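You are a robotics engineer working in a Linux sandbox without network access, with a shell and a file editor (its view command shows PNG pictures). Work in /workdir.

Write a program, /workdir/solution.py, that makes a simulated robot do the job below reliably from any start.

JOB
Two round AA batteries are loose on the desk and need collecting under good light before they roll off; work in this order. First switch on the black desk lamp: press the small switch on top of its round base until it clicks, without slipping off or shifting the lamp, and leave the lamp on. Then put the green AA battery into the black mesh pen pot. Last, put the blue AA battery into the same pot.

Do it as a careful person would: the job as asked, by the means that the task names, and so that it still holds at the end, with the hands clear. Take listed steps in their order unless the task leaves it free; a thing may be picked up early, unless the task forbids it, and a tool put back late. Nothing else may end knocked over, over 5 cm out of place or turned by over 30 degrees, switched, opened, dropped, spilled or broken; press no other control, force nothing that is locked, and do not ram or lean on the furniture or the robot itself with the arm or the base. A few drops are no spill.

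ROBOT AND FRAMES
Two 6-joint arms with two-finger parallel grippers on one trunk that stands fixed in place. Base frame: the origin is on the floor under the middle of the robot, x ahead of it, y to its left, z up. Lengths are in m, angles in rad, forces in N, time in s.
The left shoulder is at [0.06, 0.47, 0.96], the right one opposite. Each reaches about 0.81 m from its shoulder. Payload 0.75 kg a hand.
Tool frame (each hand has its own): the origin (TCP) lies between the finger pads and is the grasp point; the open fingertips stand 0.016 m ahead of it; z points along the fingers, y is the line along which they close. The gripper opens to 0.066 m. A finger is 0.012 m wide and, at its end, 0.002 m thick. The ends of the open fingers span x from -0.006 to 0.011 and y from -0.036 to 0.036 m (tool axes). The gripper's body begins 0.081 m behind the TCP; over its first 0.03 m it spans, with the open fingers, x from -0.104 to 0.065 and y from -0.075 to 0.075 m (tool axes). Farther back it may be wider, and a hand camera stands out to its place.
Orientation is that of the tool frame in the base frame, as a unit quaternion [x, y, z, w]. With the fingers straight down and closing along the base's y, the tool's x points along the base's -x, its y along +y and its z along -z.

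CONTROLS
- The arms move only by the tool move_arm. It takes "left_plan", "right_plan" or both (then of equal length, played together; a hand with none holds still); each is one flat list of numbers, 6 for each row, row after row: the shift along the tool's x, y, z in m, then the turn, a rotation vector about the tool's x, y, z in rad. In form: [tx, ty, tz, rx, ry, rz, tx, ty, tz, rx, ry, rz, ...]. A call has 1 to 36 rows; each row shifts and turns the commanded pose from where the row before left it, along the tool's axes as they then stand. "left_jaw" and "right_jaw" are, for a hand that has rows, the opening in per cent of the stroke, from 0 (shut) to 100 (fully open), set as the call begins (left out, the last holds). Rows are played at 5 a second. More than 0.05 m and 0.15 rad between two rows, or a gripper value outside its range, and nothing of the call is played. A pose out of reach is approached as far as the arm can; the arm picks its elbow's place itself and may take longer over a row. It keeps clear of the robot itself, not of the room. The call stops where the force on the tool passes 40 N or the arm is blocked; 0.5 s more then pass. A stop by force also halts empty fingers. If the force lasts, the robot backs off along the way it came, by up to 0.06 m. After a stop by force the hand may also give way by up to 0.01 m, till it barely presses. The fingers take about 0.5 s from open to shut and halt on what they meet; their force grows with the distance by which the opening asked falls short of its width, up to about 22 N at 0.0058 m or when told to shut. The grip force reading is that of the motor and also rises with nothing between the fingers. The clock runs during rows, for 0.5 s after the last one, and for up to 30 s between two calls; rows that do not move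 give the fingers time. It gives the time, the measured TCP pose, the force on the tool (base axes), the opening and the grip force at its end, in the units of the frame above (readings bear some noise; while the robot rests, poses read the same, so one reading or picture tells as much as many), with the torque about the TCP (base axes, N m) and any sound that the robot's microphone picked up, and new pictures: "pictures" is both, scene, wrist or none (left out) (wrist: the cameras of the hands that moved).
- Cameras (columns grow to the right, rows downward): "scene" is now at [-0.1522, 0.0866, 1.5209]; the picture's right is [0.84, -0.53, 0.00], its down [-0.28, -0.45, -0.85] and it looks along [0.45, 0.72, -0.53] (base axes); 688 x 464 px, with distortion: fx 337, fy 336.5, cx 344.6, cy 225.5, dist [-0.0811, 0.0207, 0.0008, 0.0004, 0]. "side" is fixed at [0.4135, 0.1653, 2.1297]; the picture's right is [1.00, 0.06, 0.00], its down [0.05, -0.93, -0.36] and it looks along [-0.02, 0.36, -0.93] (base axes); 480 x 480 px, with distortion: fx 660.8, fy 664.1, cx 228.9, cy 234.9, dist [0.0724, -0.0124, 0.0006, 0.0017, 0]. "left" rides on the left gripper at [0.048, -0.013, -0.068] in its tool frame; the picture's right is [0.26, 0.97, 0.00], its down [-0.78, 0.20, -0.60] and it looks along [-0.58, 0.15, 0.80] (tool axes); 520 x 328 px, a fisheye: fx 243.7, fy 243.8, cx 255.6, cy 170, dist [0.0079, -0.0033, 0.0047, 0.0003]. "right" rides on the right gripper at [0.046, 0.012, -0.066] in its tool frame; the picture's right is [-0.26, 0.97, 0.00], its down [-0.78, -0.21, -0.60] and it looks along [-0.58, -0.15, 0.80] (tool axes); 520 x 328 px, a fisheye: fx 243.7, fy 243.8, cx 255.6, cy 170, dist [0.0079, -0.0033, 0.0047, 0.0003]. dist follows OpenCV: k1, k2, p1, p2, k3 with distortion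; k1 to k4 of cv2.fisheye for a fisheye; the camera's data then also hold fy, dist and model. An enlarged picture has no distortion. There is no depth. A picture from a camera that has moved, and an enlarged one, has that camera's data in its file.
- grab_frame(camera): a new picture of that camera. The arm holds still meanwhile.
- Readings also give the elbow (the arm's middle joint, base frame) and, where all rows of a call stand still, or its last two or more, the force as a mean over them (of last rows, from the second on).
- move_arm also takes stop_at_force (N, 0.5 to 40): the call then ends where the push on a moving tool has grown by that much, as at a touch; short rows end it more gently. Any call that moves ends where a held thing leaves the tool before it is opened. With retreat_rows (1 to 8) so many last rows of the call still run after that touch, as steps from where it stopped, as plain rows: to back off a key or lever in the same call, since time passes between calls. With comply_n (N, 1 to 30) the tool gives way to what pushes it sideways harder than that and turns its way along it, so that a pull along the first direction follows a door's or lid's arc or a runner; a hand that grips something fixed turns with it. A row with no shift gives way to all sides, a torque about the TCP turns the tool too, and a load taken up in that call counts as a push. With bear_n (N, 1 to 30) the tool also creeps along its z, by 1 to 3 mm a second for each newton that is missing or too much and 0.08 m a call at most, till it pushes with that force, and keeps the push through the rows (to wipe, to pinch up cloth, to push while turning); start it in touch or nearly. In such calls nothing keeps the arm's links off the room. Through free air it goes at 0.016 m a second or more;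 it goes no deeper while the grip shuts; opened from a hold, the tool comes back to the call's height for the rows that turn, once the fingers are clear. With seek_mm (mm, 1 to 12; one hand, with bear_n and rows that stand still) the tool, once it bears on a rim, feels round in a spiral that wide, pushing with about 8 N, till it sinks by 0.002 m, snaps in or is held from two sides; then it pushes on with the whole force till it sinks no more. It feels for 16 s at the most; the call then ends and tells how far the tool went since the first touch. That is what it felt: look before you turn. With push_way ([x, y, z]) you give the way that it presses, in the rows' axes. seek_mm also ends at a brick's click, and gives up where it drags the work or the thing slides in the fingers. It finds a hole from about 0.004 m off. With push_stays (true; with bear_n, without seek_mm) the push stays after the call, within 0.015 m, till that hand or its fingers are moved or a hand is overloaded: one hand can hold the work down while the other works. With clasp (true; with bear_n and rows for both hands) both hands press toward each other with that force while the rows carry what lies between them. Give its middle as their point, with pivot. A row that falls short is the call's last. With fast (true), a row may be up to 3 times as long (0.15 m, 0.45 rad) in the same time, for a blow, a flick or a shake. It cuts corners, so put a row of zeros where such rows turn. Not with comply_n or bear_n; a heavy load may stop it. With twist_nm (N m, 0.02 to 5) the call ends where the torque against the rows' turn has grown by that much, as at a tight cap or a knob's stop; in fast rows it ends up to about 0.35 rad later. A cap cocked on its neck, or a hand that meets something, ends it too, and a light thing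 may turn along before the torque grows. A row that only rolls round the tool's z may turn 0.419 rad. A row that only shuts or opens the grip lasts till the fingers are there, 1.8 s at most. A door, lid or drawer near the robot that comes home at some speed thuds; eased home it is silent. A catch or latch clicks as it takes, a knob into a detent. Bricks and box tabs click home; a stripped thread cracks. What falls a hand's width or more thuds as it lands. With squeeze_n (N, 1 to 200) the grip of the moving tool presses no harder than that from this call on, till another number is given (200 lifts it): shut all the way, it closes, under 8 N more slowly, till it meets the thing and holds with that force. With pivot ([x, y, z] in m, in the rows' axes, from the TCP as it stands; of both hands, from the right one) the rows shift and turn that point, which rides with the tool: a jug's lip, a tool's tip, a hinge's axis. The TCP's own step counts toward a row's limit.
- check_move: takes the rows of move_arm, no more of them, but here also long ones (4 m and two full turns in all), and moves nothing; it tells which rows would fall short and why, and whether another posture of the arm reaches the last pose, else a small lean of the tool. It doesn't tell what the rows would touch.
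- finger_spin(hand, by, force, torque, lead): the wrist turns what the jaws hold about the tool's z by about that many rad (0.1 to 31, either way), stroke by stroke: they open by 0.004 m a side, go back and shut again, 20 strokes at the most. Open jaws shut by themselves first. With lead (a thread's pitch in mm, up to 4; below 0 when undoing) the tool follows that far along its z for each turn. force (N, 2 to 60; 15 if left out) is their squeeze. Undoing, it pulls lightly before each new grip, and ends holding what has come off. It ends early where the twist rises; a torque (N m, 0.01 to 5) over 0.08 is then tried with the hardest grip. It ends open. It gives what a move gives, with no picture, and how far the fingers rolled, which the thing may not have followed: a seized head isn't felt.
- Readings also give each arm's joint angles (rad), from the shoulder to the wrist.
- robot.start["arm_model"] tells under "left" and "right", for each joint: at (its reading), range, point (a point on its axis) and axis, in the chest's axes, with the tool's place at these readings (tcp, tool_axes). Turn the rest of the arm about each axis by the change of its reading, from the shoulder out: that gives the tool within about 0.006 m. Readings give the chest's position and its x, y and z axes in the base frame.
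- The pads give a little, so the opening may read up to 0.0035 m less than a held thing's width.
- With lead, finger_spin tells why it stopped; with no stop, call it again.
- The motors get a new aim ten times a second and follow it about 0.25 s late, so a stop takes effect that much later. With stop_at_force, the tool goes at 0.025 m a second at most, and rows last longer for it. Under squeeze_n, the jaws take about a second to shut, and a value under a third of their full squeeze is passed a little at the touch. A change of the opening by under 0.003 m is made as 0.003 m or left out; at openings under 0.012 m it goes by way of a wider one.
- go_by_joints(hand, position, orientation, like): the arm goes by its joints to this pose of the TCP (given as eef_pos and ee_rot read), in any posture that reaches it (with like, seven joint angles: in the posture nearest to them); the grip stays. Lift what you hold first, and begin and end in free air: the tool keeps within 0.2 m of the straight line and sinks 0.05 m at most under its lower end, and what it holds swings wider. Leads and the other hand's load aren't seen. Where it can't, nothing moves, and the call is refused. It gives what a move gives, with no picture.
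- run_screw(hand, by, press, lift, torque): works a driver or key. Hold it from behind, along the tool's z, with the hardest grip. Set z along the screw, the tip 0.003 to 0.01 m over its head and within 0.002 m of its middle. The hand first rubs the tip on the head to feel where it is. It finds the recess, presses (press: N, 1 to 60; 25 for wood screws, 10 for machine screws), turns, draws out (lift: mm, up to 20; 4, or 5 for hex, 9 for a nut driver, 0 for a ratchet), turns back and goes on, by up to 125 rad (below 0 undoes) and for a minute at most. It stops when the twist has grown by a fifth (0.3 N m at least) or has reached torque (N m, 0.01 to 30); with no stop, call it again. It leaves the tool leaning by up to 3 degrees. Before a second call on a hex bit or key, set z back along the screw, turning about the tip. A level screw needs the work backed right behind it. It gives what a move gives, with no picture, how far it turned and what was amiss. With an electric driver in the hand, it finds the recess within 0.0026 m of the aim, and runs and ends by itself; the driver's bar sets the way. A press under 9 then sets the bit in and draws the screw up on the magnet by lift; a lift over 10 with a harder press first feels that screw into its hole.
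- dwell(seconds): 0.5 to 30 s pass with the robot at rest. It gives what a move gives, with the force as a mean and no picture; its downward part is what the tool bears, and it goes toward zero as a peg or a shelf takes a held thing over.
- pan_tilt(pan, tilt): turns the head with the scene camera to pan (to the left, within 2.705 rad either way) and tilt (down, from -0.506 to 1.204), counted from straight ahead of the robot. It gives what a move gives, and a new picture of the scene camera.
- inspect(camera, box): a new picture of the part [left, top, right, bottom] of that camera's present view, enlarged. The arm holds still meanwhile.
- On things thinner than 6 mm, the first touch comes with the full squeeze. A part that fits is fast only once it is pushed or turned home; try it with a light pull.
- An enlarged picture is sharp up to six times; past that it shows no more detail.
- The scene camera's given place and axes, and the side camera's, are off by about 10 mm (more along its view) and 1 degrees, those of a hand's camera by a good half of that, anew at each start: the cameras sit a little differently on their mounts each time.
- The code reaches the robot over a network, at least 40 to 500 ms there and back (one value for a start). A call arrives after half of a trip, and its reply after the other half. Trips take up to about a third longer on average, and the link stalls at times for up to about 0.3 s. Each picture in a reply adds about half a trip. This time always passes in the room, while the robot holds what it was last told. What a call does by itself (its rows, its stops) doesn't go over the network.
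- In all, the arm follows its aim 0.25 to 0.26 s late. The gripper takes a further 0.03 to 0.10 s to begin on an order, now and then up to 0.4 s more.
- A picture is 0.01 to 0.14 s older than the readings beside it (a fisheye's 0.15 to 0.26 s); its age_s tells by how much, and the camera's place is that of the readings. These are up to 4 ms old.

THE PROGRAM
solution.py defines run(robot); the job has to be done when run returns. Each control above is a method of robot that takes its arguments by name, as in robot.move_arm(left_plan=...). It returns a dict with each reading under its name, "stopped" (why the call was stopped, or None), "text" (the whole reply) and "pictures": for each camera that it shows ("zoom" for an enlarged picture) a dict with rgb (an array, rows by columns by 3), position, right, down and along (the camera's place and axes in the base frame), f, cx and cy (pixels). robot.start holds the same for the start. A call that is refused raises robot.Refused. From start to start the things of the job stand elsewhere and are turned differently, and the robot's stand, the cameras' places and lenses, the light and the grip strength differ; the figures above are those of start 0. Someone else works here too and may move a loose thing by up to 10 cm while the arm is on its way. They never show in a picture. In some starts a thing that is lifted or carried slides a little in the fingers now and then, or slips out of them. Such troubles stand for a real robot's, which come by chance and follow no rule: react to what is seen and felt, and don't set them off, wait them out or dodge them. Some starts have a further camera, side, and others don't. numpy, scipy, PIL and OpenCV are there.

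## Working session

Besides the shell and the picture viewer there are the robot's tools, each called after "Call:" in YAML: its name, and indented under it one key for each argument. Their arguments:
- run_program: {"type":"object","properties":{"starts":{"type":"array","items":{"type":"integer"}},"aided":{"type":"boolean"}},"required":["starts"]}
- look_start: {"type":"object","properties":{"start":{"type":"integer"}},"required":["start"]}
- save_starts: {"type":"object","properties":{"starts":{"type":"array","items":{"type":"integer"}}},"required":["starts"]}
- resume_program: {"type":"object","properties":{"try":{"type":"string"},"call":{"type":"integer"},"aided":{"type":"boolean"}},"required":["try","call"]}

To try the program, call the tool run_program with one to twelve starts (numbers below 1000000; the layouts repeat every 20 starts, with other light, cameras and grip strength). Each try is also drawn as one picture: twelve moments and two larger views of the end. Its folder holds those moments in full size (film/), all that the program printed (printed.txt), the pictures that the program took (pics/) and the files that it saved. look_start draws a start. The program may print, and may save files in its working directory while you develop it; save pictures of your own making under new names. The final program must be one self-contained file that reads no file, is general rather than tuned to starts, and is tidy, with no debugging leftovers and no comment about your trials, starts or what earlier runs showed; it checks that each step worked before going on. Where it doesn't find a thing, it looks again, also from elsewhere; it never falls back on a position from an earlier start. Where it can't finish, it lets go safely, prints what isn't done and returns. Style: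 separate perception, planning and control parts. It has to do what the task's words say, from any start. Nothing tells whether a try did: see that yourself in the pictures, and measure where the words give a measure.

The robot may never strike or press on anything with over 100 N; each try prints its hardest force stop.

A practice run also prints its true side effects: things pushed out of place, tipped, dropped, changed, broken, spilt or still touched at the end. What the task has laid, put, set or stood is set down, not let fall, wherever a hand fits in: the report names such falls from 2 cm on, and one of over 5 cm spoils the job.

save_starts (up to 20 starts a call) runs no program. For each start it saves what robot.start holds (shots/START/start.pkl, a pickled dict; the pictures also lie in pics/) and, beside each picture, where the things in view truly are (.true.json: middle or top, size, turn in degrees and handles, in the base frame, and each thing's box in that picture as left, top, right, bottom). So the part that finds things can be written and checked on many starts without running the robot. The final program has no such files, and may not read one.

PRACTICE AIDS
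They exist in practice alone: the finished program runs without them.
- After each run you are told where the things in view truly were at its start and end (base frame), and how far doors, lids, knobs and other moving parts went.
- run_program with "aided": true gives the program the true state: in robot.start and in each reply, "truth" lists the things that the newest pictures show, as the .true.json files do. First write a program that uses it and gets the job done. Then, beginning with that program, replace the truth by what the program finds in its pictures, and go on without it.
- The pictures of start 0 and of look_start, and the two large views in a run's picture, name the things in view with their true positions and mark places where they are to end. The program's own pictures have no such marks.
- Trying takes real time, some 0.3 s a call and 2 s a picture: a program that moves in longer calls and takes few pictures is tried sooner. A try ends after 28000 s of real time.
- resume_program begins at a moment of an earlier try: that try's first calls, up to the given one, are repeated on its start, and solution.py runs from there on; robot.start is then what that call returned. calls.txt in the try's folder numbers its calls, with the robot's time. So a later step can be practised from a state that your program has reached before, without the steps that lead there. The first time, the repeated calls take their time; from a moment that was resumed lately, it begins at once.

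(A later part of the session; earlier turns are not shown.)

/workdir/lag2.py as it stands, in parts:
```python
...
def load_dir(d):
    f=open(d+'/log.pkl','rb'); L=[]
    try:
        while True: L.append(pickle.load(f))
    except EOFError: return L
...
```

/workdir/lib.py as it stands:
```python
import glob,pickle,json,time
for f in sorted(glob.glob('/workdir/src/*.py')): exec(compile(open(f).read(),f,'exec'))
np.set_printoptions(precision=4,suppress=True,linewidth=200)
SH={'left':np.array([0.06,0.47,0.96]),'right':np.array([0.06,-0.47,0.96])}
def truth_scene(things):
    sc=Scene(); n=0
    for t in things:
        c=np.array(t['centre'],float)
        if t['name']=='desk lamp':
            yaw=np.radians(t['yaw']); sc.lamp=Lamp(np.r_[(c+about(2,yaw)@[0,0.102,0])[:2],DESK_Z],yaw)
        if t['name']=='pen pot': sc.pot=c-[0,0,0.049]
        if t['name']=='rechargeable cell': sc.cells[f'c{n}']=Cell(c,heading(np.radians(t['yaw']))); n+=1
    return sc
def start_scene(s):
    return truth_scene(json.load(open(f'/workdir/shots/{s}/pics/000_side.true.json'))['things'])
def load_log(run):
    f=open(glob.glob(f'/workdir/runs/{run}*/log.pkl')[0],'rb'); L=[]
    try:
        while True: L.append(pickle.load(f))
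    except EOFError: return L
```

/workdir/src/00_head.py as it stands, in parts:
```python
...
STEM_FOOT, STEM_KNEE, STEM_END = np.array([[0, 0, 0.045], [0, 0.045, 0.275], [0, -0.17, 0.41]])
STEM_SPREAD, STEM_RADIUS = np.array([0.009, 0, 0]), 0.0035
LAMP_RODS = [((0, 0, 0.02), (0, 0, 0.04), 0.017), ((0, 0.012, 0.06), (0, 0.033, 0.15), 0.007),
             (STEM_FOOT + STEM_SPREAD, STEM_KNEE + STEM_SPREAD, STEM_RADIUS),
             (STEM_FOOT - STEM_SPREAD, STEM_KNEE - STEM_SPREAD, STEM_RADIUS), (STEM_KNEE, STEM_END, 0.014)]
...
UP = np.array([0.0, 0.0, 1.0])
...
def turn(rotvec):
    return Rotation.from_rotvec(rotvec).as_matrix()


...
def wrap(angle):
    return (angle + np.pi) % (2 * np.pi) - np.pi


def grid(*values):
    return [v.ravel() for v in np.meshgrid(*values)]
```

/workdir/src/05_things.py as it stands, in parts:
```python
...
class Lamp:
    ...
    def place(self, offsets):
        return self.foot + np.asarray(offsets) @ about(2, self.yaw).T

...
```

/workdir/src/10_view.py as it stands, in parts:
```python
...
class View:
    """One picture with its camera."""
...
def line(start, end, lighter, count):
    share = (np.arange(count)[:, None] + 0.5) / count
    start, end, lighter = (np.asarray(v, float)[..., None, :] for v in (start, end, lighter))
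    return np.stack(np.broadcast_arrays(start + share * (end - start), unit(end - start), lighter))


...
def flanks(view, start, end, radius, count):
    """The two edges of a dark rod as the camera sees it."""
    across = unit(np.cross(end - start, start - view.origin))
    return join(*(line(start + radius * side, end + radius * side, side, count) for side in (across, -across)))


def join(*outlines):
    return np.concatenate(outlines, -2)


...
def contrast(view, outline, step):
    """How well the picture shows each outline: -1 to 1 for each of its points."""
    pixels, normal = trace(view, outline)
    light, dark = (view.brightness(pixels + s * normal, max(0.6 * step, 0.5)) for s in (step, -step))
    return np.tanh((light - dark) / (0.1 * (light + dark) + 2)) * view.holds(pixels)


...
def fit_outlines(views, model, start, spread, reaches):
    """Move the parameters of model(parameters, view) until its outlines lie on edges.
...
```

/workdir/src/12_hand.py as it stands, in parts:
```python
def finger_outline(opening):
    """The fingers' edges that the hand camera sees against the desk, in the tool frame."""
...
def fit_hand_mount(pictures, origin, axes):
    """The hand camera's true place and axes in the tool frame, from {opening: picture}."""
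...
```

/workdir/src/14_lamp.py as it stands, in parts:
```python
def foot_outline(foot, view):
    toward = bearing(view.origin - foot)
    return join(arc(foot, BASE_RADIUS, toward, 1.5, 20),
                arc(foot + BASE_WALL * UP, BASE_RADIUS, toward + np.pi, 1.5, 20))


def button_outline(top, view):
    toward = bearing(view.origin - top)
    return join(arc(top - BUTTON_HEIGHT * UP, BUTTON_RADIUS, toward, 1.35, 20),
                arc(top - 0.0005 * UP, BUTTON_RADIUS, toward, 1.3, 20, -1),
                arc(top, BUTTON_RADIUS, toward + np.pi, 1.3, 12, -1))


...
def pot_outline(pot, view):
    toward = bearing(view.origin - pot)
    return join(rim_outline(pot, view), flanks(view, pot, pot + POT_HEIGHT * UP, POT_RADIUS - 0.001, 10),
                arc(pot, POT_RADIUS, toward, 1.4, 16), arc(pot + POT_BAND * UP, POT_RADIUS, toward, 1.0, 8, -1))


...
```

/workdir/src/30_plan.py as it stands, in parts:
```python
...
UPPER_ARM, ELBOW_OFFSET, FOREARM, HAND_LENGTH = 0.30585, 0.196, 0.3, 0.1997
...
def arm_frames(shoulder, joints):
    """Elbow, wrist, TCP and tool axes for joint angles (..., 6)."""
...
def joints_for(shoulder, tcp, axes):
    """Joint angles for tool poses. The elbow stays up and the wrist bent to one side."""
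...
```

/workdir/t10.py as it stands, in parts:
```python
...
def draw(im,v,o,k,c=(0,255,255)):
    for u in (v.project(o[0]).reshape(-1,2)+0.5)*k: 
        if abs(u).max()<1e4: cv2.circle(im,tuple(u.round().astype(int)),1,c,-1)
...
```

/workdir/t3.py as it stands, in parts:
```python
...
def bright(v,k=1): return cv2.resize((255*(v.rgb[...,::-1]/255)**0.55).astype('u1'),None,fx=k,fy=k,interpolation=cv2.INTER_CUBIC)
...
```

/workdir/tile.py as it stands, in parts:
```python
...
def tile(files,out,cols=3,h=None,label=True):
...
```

View /workdir/t.png

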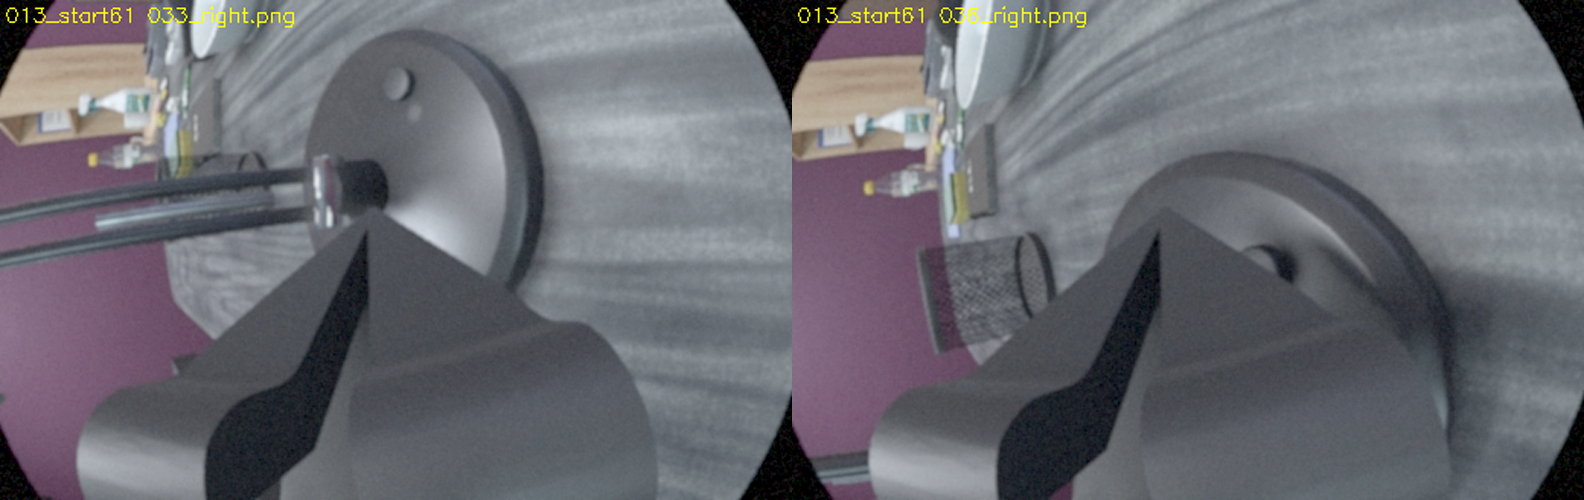

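```bash
cd /workdir && cat > t19.py <<'E'
from t10 import *
from lag2 import load_dir
def pictures(d):
    """list of (camera, picture dict with rgb, latest reply with readings, log index)"""
    L=load_dir(d); fs=sorted(glob.glob(d+'/pics/*.png'))[len(L[0][2]['pictures']):]; out=[]; last=L[0][2]
    for i,(n,k,r) in enumerate(L[1:],1):
        if 'left_eef_pos' in r: last=r
        for c,p in r['pictures'].items():
            f=fs[len(out)]; assert f.endswith(c+'.png'),(f,c); p=dict(p); p['rgb']=cv2.imread(f)[...,::-1]; p['file']=f; out.append((c,p,last,i))
    return out
def pose(r,side): return np.array(r[side+'_eef_pos']),Rotation.from_quat(r[side+'_ee_rot']).as_matrix()
if __name__=='__main__':
    P=[x for x in pictures('runs/013_start61') if x[0]=='right']; L=load_dir('runs/013_start61'); tcp,A=pose(L[0][2],'right'); c=L[0][2]['pictures']['right']
    o=(c['position']-tcp)@A; ax=A.T@np.column_stack([c['right'],c['down'],c['along']]); print(o)
    o2,ax2,sh=fit_hand_mount({0.066:P[0][1],0.0:P[1][1]},o,ax); print(o2,np.degrees(Rotation.from_matrix(ax2@ax.T).as_rotvec()),sh)
    lamp=start_scene(1).lamp; ims=[]
    for _,p,r,i in P:
        tcp,A=pose(r,'right'); v=View(p,tcp+A@o2,A@ax2); im=bright(v,2)
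        o_=finger_outline(r['right_grip_width'])@A.T; o_[0]+=tcp; draw(im,v,o_,2,(0,0,255))
        draw(im,v,foot_outline(lamp.foot,v),2); draw(im,v,button_outline(lamp.button,v),2); 
        for a,b,rr in LAMP_RODS: draw(im,v,line(*lamp.place([a,b]),UP,20),2)
        draw(im,v,pot_outline(start_scene(1).pot,v),2)
        ims.append(im); print(r['right_joint angles'])
    tile(ims,'t.png',2)
E
python3 t19.py
```

```text
[ 0.0474  0.0127 -0.0683]
[ 0.0499  0.0147 -0.0605] [-0.2456 -0.0792  0.32  ] 0.61
[0.328, 0.323, 0.0, 2.255, 2.168, 0.538, 1.609]
[0.326, 0.323, 0.0, 2.255, 2.173, 0.538, 1.606]
[0.326, 0.323, 0.0, 2.255, 2.173, 0.538, 1.606]
[0.401, 0.611, 0.0, 1.873, 2.126, 0.445, 1.728]
```

View /workdir/t.png

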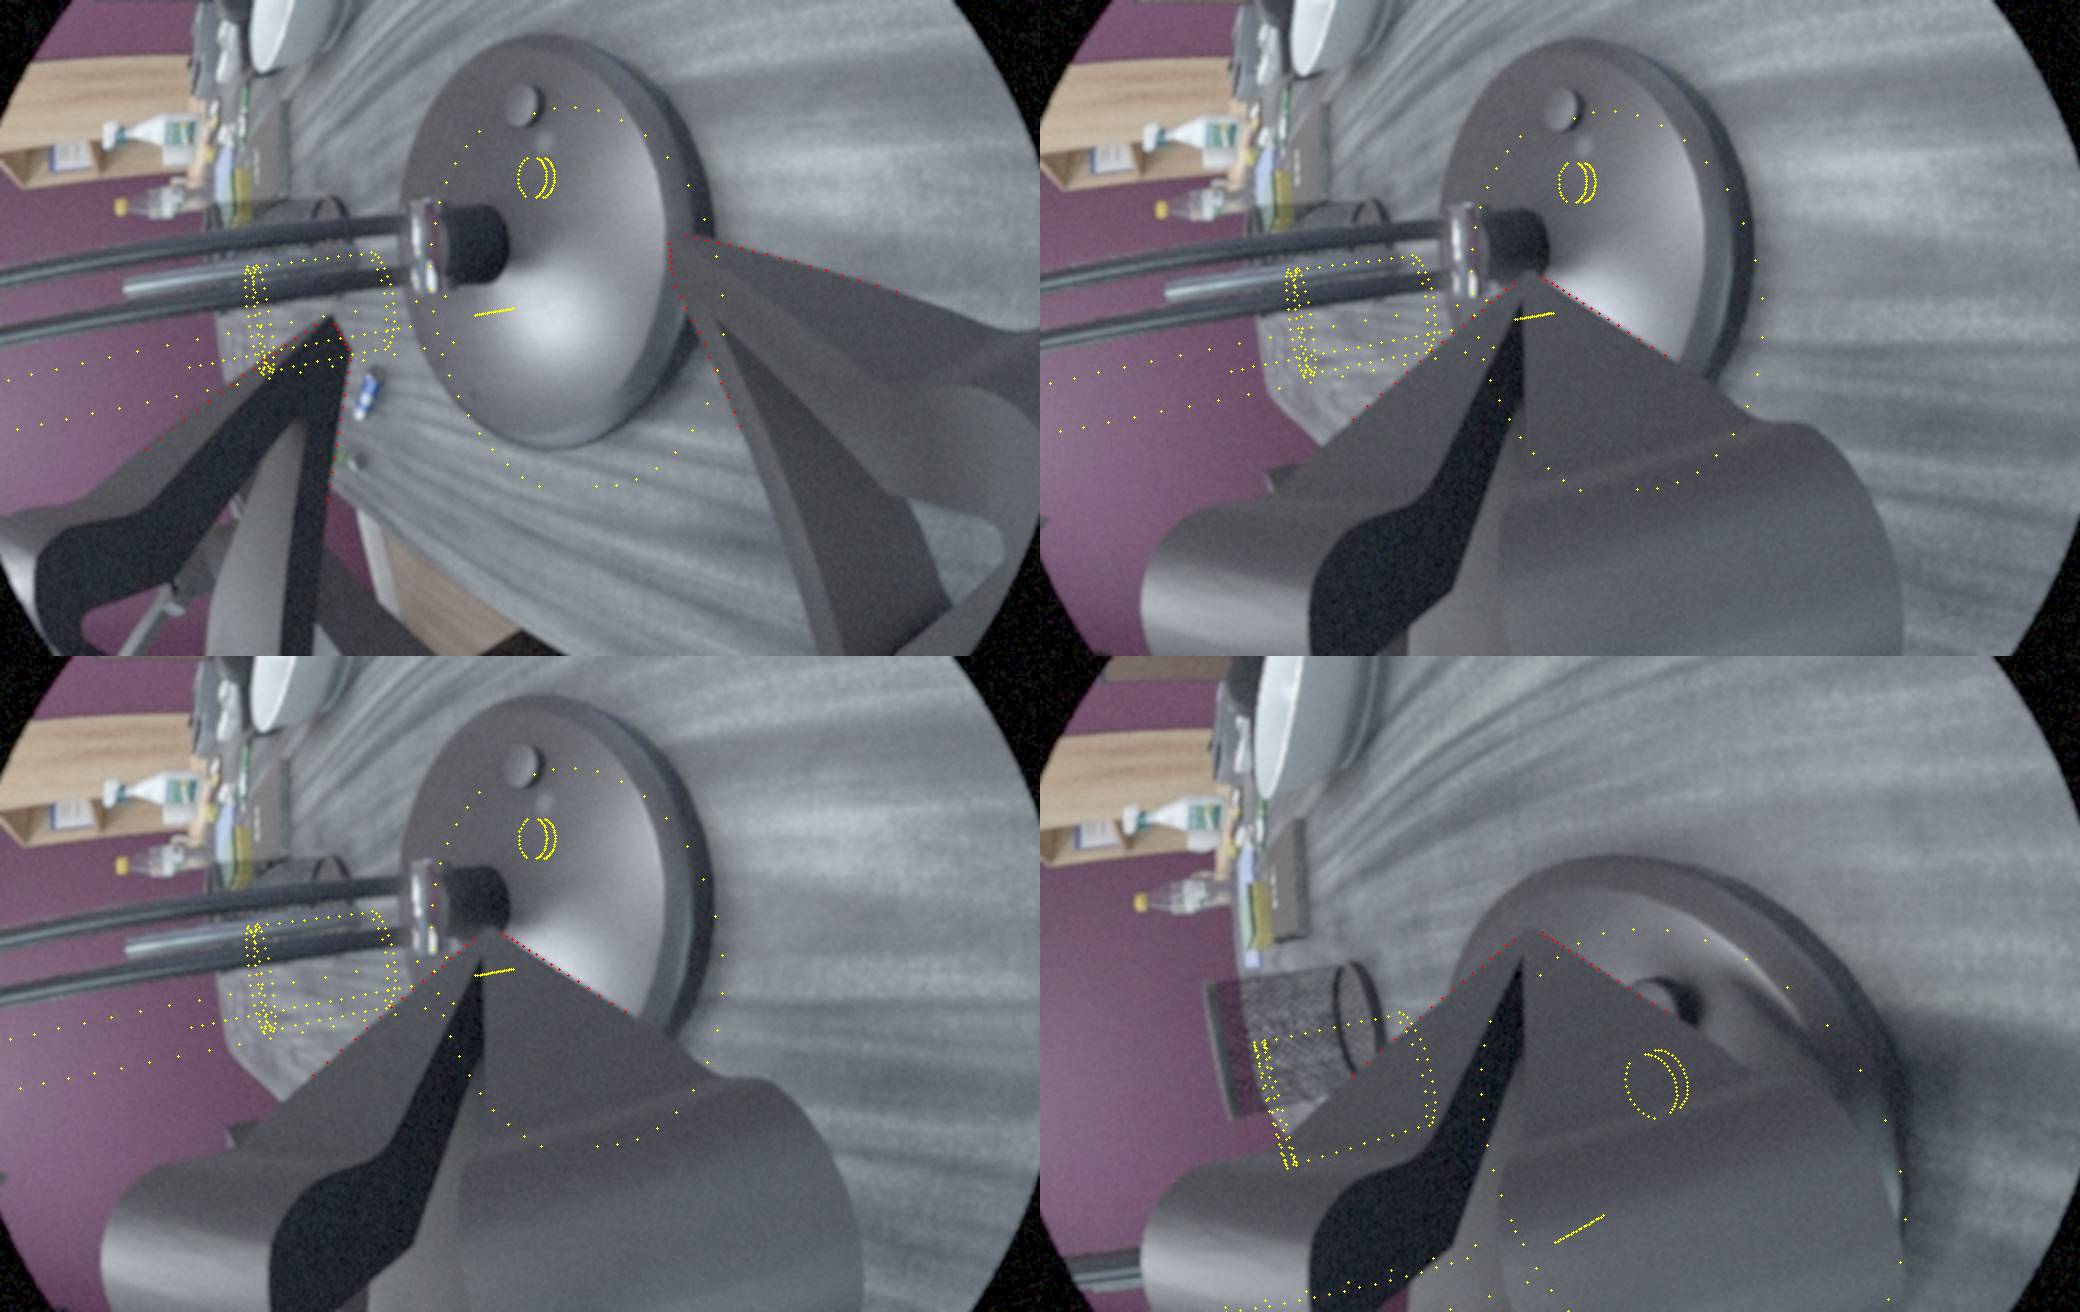

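```bash
cd /workdir && cat > pnp.py <<'E'
from t19 import *
def landmarks(sc,v):
    l=sc.lamp; parts=[foot_outline(l.foot,v),foot_outline(l.foot,v),pot_outline(sc.pot,v),button_outline(l.button,v)[:,::2]]
    for s in(1,-1): parts.append(flanks(v,*l.place([STEM_FOOT+s*STEM_SPREAD+(STEM_KNEE-STEM_FOOT)*.1,STEM_KNEE+s*STEM_SPREAD]),STEM_RADIUS,6))
    return join(*parts)
def moved_view(v,S,q,mount):
    _,_,p,A=arm_frames(S,q); w=__import__('copy').copy(v); w.origin=p+A@mount[0]; w.axes=A@mount[1]; return w
def pnp(p,S,q,mount,sc,spread=np.radians([1,1,1,3,3,3])):
    v=moved_view(View(p),S,q,mount)
    def model(d,_):
        w=moved_view(v,S,q+d,mount); o=landmarks(sc,w); o[0]-=w.origin; o=o@w.axes@v.axes.T; o[0]+=v.origin; return o
    # coarse: rotations about the wrist
    _,wr,_,A=arm_frames(S,q); r=np.radians(np.arange(-9,9.1,1)); R=np.column_stack(grid(r,r,np.radians(np.arange(-8,8.1,2))))
    o=landmarks(sc,v); o[0]-=wr; O=np.einsum('knj,mji->kmni',o,turn(R@A.T)); O[0]+=wr
    s=contrast(v,O,2.5).mean(-1); rv=R[s.argmax()]
    A2=A@turn(rv); d0=wrap(joints_for(S,wr+HAND_LENGTH*A2[:,2],A2)-q)
    d,share=fit_outlines([v],model,d0,spread,[8,6,4,3,2,2])
    return d,share,s.max(),moved_view(v,S,q+d,mount)
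def mounts(d,P,side):
    r=load_dir(d)[0][2]; tcp,A=pose(r,side); c=r['pictures'][side]; o=(c['position']-tcp)@A; ax=A.T@np.column_stack([c['right'],c['down'],c['along']])
    pics={}
    for c,p,r,i in P:
        w=r[side+'_grip_width']
        if c==side and (w>0.065 or w<0.001): pics.setdefault(0.066 if w>0.01 else 0.0,p)
    o2,ax2,sh=fit_hand_mount(pics,o,ax); return (o2,ax2),o,sh
def analyse(d,show=False):
    P=pictures(d); sc=start_scene(int(d.split('start')[1])%20); ims=[]
    for side in('right','left'):
        Q=[x for x in P if x[0]==side]
        if not Q: continue
        m,o,sh=mounts(d,P,side); print(d,side,'mount err',((m[0]-o)*1000).round(1),round(sh,2))
        for _,p,r,i in Q:
            tcp,A=pose(r,side); q=joints_for(SH[side],tcp,A); dq,share,s,w=pnp(p,SH[side],q,m,sc); _,_,t2,A2=arm_frames(SH[side],q+dq)
            print(i,q.round(1),'dq',np.degrees(dq).round(1),'tcp',((t2-tcp)*1000).round(),'rot',np.degrees(Rotation.from_matrix(A.T@A2).as_rotvec()).round(1),round(share,2),round(s,2))
            im=bright(w,1); draw(im,w,landmarks(sc,w),1); ims.append(im)
    if show: tile(ims,'t.png',4)
if __name__=='__main__':
    import sys
    for a in sys.argv[1:]: analyse(glob.glob(f'runs/{a}*')[0],True)
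E
python3 pnp.py 010 013
```

```text
runs/010_start10 right mount err [-1.4 -5.8  9.2] 0.8
16 [ 0.6  0.2  2.3  2.7  0.3 -1.4] dq [-0.1 -0.2  0.1  4.1  0.3 -1.6] tcp [ 4. -3.  3.] rot [-0.6 -1.3  2.3] 0.25 0.21
18 [ 0.6  0.2  2.3  2.7  0.3 -1.4] dq [-0.2 -0.2  0.2  4.1  0.5 -1.7] tcp [ 4. -3.  3.] rot [-0.7 -1.3  2.3] 0.24 0.21
19 [ 0.6  0.2  2.3  2.7  0.3 -1.4] dq [-0.1 -0.1  0.2  4.1  0.6 -1.7] tcp [ 4. -3.  2.] rot [-0.7 -1.3  2.3] 0.24 0.21
22 [ 0.7  0.5  2.1  2.8  0.3 -1.4] dq [-0.1  0.6 -0.2  7.4  0.8 -2.5] tcp [ 7. -3. -1.] rot [-0.5 -1.9  4.6] 0.17 0.13
27 [ 0.7  0.5  2.   2.8  0.3 -1.5] dq [-0.2  1.  -0.5  6.3  1.1 -0.9] tcp [ 8. -3. -2.] rot [-0.7 -1.9  5.2] 0.12 0.12
32 [ 0.7  0.6  2.   2.8  0.3 -1.6] dq [ -0.1   0.    0.1 -19.7   5.7  11.2] tcp [-20.  24.   8.] rot [-4.6  8.2 -6.9] 0.11 0.1
35 [ 0.7  0.6  2.   2.9  0.3 -1.6] dq [  0.1  -0.2  -0.1 -24.    3.4  22.2] tcp [-23.  22.   3.] rot [-1.8  9.  -0.4] 0.09 0.11
39 [ 0.6  0.2  2.3  2.6  0.3 -1.4] dq [-0.2  0.1 -0.1  3.5  0.4 -0.8] tcp [ 5. -2.  2.] rot [-0.6 -1.2  2.7] 0.24 0.23
runs/013_start61 right mount err [2.5 2.  7.8] 0.61
25 [0.3 0.3 2.3 2.2 0.5 1.6] dq [ 1.9 -0.7  0.8 -5.  -1.8 -0.4] tcp [-18.   9.  -7.] rot [-1.1 -3.8 -5.9] 0.58 0.4
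27 [0.3 0.3 2.3 2.2 0.5 1.6] dq [ 1.9 -0.8  0.8 -5.1 -1.9 -0.2] tcp [-18.   9.  -7.] rot [-1.2 -3.8 -5.8] 0.52 0.34
29 [0.3 0.3 2.3 2.2 0.5 1.6] dq [ 2.  -0.8  0.8 -5.  -1.9 -0.2] tcp [-18.   9.  -7.] rot [-1.2 -3.8 -5.7] 0.53 0.34
31 [0.4 0.6 1.9 2.1 0.4 1.7] dq [  0.6  -1.2   0.8 -13.2   0.2  11.4] tcp [-21.   7.  -4.] rot [-0.8 -5.7 -1. ] 0.15 0.29
```

```bash
cd /workdir && ls src runs && wc -l src/*.py && cat src/00_head.py src/01_debug.py src/05_things.py src/10_view.py
```

```text
runs:
003_start1
004_start1
005_start1
006_start1
007_start1
008_start1
009_start10
010_start10
011_start40
011_start41
011_start42
011_start43
011_start44
011_start45
011_start46
011_start47
011_start48
011_start49
011_start50
011_start51
012_start40
012_start44
012_start49
012_start52
012_start53
012_start55
012_start56
012_start57
012_start59
012_start60
013_start61

src:
00_head.py
01_debug.py
05_things.py
10_view.py
12_hand.py
14_lamp.py
16_cell.py
30_plan.py
40_control.py
50_job.py
   89 src/00_head.py
    3 src/01_debug.py
   43 src/05_things.py
  193 src/10_view.py
   49 src/12_hand.py
   84 src/14_lamp.py
  100 src/16_cell.py
  272 src/30_plan.py
  186 src/40_control.py
  184 src/50_job.py
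 1203 total
"""Switch on the desk lamp, then put the green and the blue AA cell into the pen pot.

Parts: geometry, perception (pictures -> places), planning (places -> poses and
paths), control (poses -> robot calls) and the job itself. Units: m, rad, N.
"""
from dataclasses import dataclass, field

import cv2
import numpy as np
from scipy import ndimage
from scipy.optimize import least_squares
from scipy.spatial.transform import Rotation

# Sizes of the things. The lamp's parts are given from the middle of its foot.
DESK_Z = 0.76
CELL_RADIUS, CELL_LENGTH, CELL_CAP = 0.00725, 0.050, 0.011
COLOUR_CHANNELS = {"green": 1, "blue": 2}
POT_RADIUS, POT_HEIGHT, POT_RIM, POT_BAND = 0.040, 0.098, 0.003, 0.006
BASE_RADIUS, BASE_WALL = 0.085, 0.013
BUTTON, BUTTON_RADIUS, BUTTON_HEIGHT = np.array([0.047, -0.030, 0.025]), 0.0077, 0.0045
STEM_FOOT, STEM_KNEE, STEM_END = np.array([[0, 0, 0.045], [0, 0.045, 0.275], [0, -0.17, 0.41]])
STEM_SPREAD, STEM_RADIUS = np.array([0.009, 0, 0]), 0.0035
LAMP_RODS = [((0, 0, 0.02), (0, 0, 0.04), 0.017), ((0, 0.012, 0.06), (0, 0.033, 0.15), 0.007),
             (STEM_FOOT + STEM_SPREAD, STEM_KNEE + STEM_SPREAD, STEM_RADIUS),
             (STEM_FOOT - STEM_SPREAD, STEM_KNEE - STEM_SPREAD, STEM_RADIUS), (STEM_KNEE, STEM_END, 0.014)]
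SHADE_MOUTH, SHADE_TOP = np.array([[0, -0.222, 0.325], [0, -0.188, 0.452]])
SHADE_PROFILE = (0, 0.015, 0.075, 0.13), (0.07, 0.069, 0.031, 0.028)

# The robot's own deck, and how far from a shoulder the desk can be reached.
DECK_MIDDLE, DECK_HALF = np.array([-0.15, 0, 0.435]), np.array([0.345, 0.66, 0.4])
REACH = 0.74

# A finger in the tool frame: its tip, and how two of its edges run back from there (x, y per m).
TIP_X, TIP_Z, TIP_THICKNESS = (0.0004, 0.0101), 0.016, 0.0019
OUTER_SLOPE, INNER_SLOPE = (0.2055, 0.4232), (-0.3522, 0.0953)
SIGHT_LINE = np.array([-0.04, 0, 0.084])
FULL_OPENING, RELEASE_OPENING = 0.066, 0.020
GRIP_OFFSET, TIP_GAP = 0.007, 0.001

UP = np.array([0.0, 0.0, 1.0])


class Trouble(Exception):
    """A step did not work out."""


# ------------------------------------------------------------------ geometry

def unit(v):
    return v / np.maximum(np.linalg.norm(v, axis=-1, keepdims=True), 1e-12)


def turn(rotvec):
    return Rotation.from_rotvec(rotvec).as_matrix()


def about(axis, angle):
    """Rotation matrices about axis 0, 1 or 2, for an angle or an array of angles."""
    angle = np.asarray(angle, float)
    i, j = (axis + 1) % 3, (axis + 2) % 3
    m = np.zeros(angle.shape + (3, 3))
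    m[..., axis, axis] = 1
    m[..., i, i] = m[..., j, j] = np.cos(angle)
    m[..., j, i] = np.sin(angle)
    m[..., i, j] = -np.sin(angle)
    return m


def heading(angle):
    """Level unit vectors."""
    return np.stack([np.cos(angle), np.sin(angle), np.zeros_like(angle)], -1)


def bearing(v):
    return np.arctan2(v[..., 1], v[..., 0])


def level_distance(a, b):
    return np.linalg.norm((a - b)[..., :2], axis=-1)


def wrap(angle):
    return (angle + np.pi) % (2 * np.pi) - np.pi


def grid(*values):
    return [v.ravel() for v in np.meshgrid(*values)]


DEBUG = False


# ------------------------------------------------------------------ the things

@dataclass
class Lamp:
    foot: np.ndarray
    yaw: float

    def place(self, offsets):
        return self.foot + np.asarray(offsets) @ about(2, self.yaw).T

    @property
    def button(self):
        return self.place(BUTTON)


@dataclass
class Cell:
    """A cell; its axis points toward the metal cap."""
    middle: np.ndarray
    axis: np.ndarray

    def points(self, count=7):
        reach = CELL_LENGTH / 2 - CELL_RADIUS / 2
        return self.middle + np.linspace(-reach, reach, count)[:, None] * self.axis

    def in_tool(self, tcp, axes):
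        return Cell((self.middle - tcp) @ axes, self.axis @ axes)

    def in_base(self, tcp, axes):
        return Cell(tcp + axes @ self.middle, axes @ self.axis)


@dataclass
class Scene:
    """What is known of the desk: the lamp, the middle of the pot's foot, the loose cells."""
    lamp: Lamp = None
    pot: np.ndarray = None
    cells: dict = field(default_factory=dict)

    def without(self, colour):
        return Scene(self.lamp, self.pot, {name: cell for name, cell in self.cells.items() if name != colour})


# ------------------------------------------------------------------ perception

class View:
    """One picture with its camera."""

    def __init__(self, picture, origin=None, axes=None):
        self.rgb = np.asarray(picture["rgb"], np.float32)
        self.grey = self.rgb.mean(2)
        self.size = np.array(self.grey.shape[::-1])
        if origin is None:
            origin = picture["position"]
            axes = np.column_stack([picture["right"], picture["down"], picture["along"]])
        self.origin = np.array(origin, float)
        self.axes = Rotation.from_matrix(axes).as_matrix()
        self.focal = np.array([picture["f"], picture.get("fy", picture["f"])], float)
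        self.centre = np.array([picture["cx"], picture["cy"]], float)
        self.dist = np.array(picture.get("dist", np.zeros(5)), float)
        self.fisheye = picture.get("model") == "fisheye"
        self._smooth = {}

    def project(self, points):
        """Pixels of points; those outside the lens's field land far off the picture."""
        x, y, z = np.moveaxis((points - self.origin) @ self.axes, -1, 0)
        k = self.dist
        radius = np.maximum(np.hypot(x, y), 1e-9)
        if self.fisheye:
            angle = np.arctan2(radius, z)
            seen = angle < 1.08
            a2 = angle * angle
            scale = angle * (1 + a2 * (k[0] + a2 * (k[1] + a2 * (k[2] + a2 * k[3])))) / radius
            u, v = x * scale, y * scale
        else:
            seen = radius < 2.0 * z
            x, y = x / np.maximum(z, 1e-3), y / np.maximum(z, 1e-3)
            r2 = x * x + y * y
            scale = 1 + r2 * (k[0] + r2 * (k[1] + r2 * k[4]))
            u = x * scale + 2 * k[2] * x * y + k[3] * (r2 + 2 * x * x)
            v = y * scale + 2 * k[3] * x * y + k[2] * (r2 + 2 * y * y)
        return np.where(seen[..., None], np.stack([u, v], -1) * self.focal + self.centre, -1e4)

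    def rays(self, pixels):
        pixels = np.asarray(pixels, float)
        flat = ((pixels - self.centre) / self.focal).reshape(-1, 1, 2)
        lens = cv2.fisheye if self.fisheye else cv2
        xy = lens.undistortPoints(flat, np.eye(3), self.dist).reshape(pixels.shape)
        return unit(np.concatenate([xy, np.ones_like(xy[..., :1])], -1) @ self.axes.T)

    def on_level(self, pixels, z):
        rays = self.rays(pixels)
        return self.origin + rays * ((z - self.origin[2]) / np.minimum(rays[..., 2:], -0.02))

    def holds(self, pixels, border=2):
        return np.all((pixels > border) & (pixels < self.size - 1 - border), -1)

    def pixels_per_m(self, point):
        offset = point - self.origin
        return self.focal[0] / (np.linalg.norm(offset) if self.fisheye else offset @ self.axes[:, 2])

    def brightness(self, pixels, blur=0.7):
        blur = round(float(blur), 1)
        if blur not in self._smooth:
            self._smooth[blur] = cv2.GaussianBlur(self.grey, (0, 0), blur)
        return ndimage.map_coordinates(self._smooth[blur], [pixels[..., 1], pixels[..., 0]],
                                       order=1, mode="nearest")


# An outline is an array (3, ..., n, 3): points, directions along it, and
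# directions toward the side that is expected to look lighter.

def line(start, end, lighter, count):
    share = (np.arange(count)[:, None] + 0.5) / count
    start, end, lighter = (np.asarray(v, float)[..., None, :] for v in (start, end, lighter))
    return np.stack(np.broadcast_arrays(start + share * (end - start), unit(end - start), lighter))


def arc(centre, radius, middle, half, count, lighter=1):
    """Part of a level circle; lighter is 1 for its outside and -1 for its inside."""
    share = (2 * np.arange(count) + 1) / count - 1
    angle = np.asarray(middle)[..., None] + np.asarray(half)[..., None] * share
    out = heading(angle)
    return np.stack(np.broadcast_arrays(centre[..., None, :] + radius * out,
                                        heading(angle + np.pi / 2), lighter * out))


def flanks(view, start, end, radius, count):
    """The two edges of a dark rod as the camera sees it."""
    across = unit(np.cross(end - start, start - view.origin))
    return join(*(line(start + radius * side, end + radius * side, side, count) for side in (across, -across)))


def join(*outlines):
    return np.concatenate(outlines, -2)


def shifted(outline, shifts):
    return np.stack(np.broadcast_arrays(outline[0] + shifts[..., None, :], outline[1], outline[2]))


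def trace(view, outline):
    """Pixels of an outline, and its normals in the picture toward the lighter side."""
    points, along, lighter = outline
    pixels = view.project(points)
    tangent = unit(view.project(points + 1e-4 * along) - pixels)
    normal = tangent[..., ::-1] * [1, -1]
    side = np.sum(normal * (view.project(points + 1e-4 * lighter) - pixels), -1, keepdims=True)
    return pixels, normal * np.sign(side)


def contrast(view, outline, step):
    """How well the picture shows each outline: -1 to 1 for each of its points."""
    pixels, normal = trace(view, outline)
    light, dark = (view.brightness(pixels + s * normal, max(0.6 * step, 0.5)) for s in (step, -step))
    return np.tanh((light - dark) / (0.1 * (light + dark) + 2)) * view.holds(pixels)


def nearest_edges(view, outline, reach):
    """For each point of an outline: the best edge across it, the normal and a weight."""
    pixels, normal = trace(view, outline)
    offsets = np.arange(-reach - 1.5, reach + 1.6, 0.5)
    profile = view.brightness(pixels[:, None] + offsets[:, None] * normal[:, None])
    rise = profile[:, 4:] - profile[:, :-4]
    offsets = offsets[2:-2]
    strength = np.clip(rise / (0.15 * (profile[:, 4:] + profile[:, :-4]) + 3), 0, None)
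    peak = (rise[:, 1:-1] >= rise[:, :-2]) & (rise[:, 1:-1] > rise[:, 2:])
    merit = peak * strength[:, 1:-1] * np.exp(-0.5 * (offsets[1:-1] / reach) ** 2)
    row, best = np.arange(len(pixels)), merit.argmax(1) + 1
    before, at, after = (rise[row, best + i] for i in (-1, 0, 1))
    shift = offsets[best] + np.clip(0.25 * (after - before) / np.maximum(2 * at - before - after, 1e-6), -0.5, 0.5)
    weight = np.minimum(strength[row, best], 1) * (merit.max(1) > 0) * view.holds(pixels)
    return pixels + shift[:, None] * normal, normal, weight


def fit_outlines(views, model, start, spread, reaches):
    """Move the parameters of model(parameters, view) until its outlines lie on edges.

    spread is how far each parameter may be from start, reaches the pixels searched in
    each round. Returns the parameters and the share of points that found their edge.
    """
    start, spread = np.asarray(start, float), np.asarray(spread, float)
    x = np.zeros(len(start))

    def pixels(at):
        return np.concatenate([v.project(model(start + at * spread, v)[0]) for v in views])

    for reach in reaches:
        found = [nearest_edges(v, model(start + x * spread, v), reach) for v in views]
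        edge, normal, weight = (np.concatenate(part) for part in zip(*found))
        here = pixels(x)
        miss = np.sum((edge - here) * normal, 1)
        slope = np.stack([np.sum((pixels(x + 1e-3 * e) - here) * normal, 1) / 1e-3
                          for e in np.eye(len(x))], 1)
        weight = weight * (np.abs(slope).max(1) < 1e4)
        step = np.zeros(len(x))
        for scale in np.geomspace(reach, max(0.15 * reach, 0.5), 6):
            w = weight / (1 + ((miss - slope @ step) / scale) ** 2) ** 2
            step = np.linalg.solve(slope.T @ (w[:, None] * slope) + np.eye(len(x)), slope.T @ (w * miss) - x)
        x = x + step
    hit = (np.abs(miss - slope @ step) < 1.0) & (weight > 0.25)
    return start + x * spread, float(hit.mean())


def best_places(view, model, places, step, count=1):
    """The places, well apart, where model(places, view) fits best; each with its score."""
    score = np.concatenate([contrast(view, model(part, view), step).mean(-1)
                            for part in np.array_split(places, len(places) // 3000 + 1)])
    found = []
    for _ in range(count):
        found.append((places[score.argmax()], float(score.max())))
        score = np.where(level_distance(places, found[-1][0]) < 0.03, -1, score)
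    return found


def fix_place(view, model, guess, doubt, detail, height_doubt=0.0005):
    """Place and score of a thing that lies within doubt of guess, its edges detail or more apart."""
    scale = view.pixels_per_m(guess)
    step = max(detail / 2 * scale, 1.0)
    shifts = np.arange(-doubt, doubt, max(0.8 * step / scale, doubt / 50))
    (place, _), = best_places(view, model, guess + np.column_stack(grid(shifts, shifts, [0])), step)
    place, _ = fit_outlines([view], model, place, [0.004, 0.004, height_doubt], [2 * step, 1.2 * step + 1, 2])
    return place, float(contrast(view, model(place, view), step).mean())


def desk_places(view, shoulders):
    """Places on the desk that are in the picture and within an arm's reach."""
    places = np.column_stack(grid(np.arange(-0.2, 0.85, 0.005), np.arange(-1.25, 1.25, 0.005), [DESK_Z]))
    return places[within_reach(places, shoulders) & view.holds(view.project(places))]


def within_reach(places, shoulders):
    beside_deck = np.any(np.abs(places - DECK_MIDDLE)[..., :2] > DECK_HALF[:2], -1)
    return beside_deck & (np.min([level_distance(places, s) for s in shoulders.values()], 0) < REACH)
```

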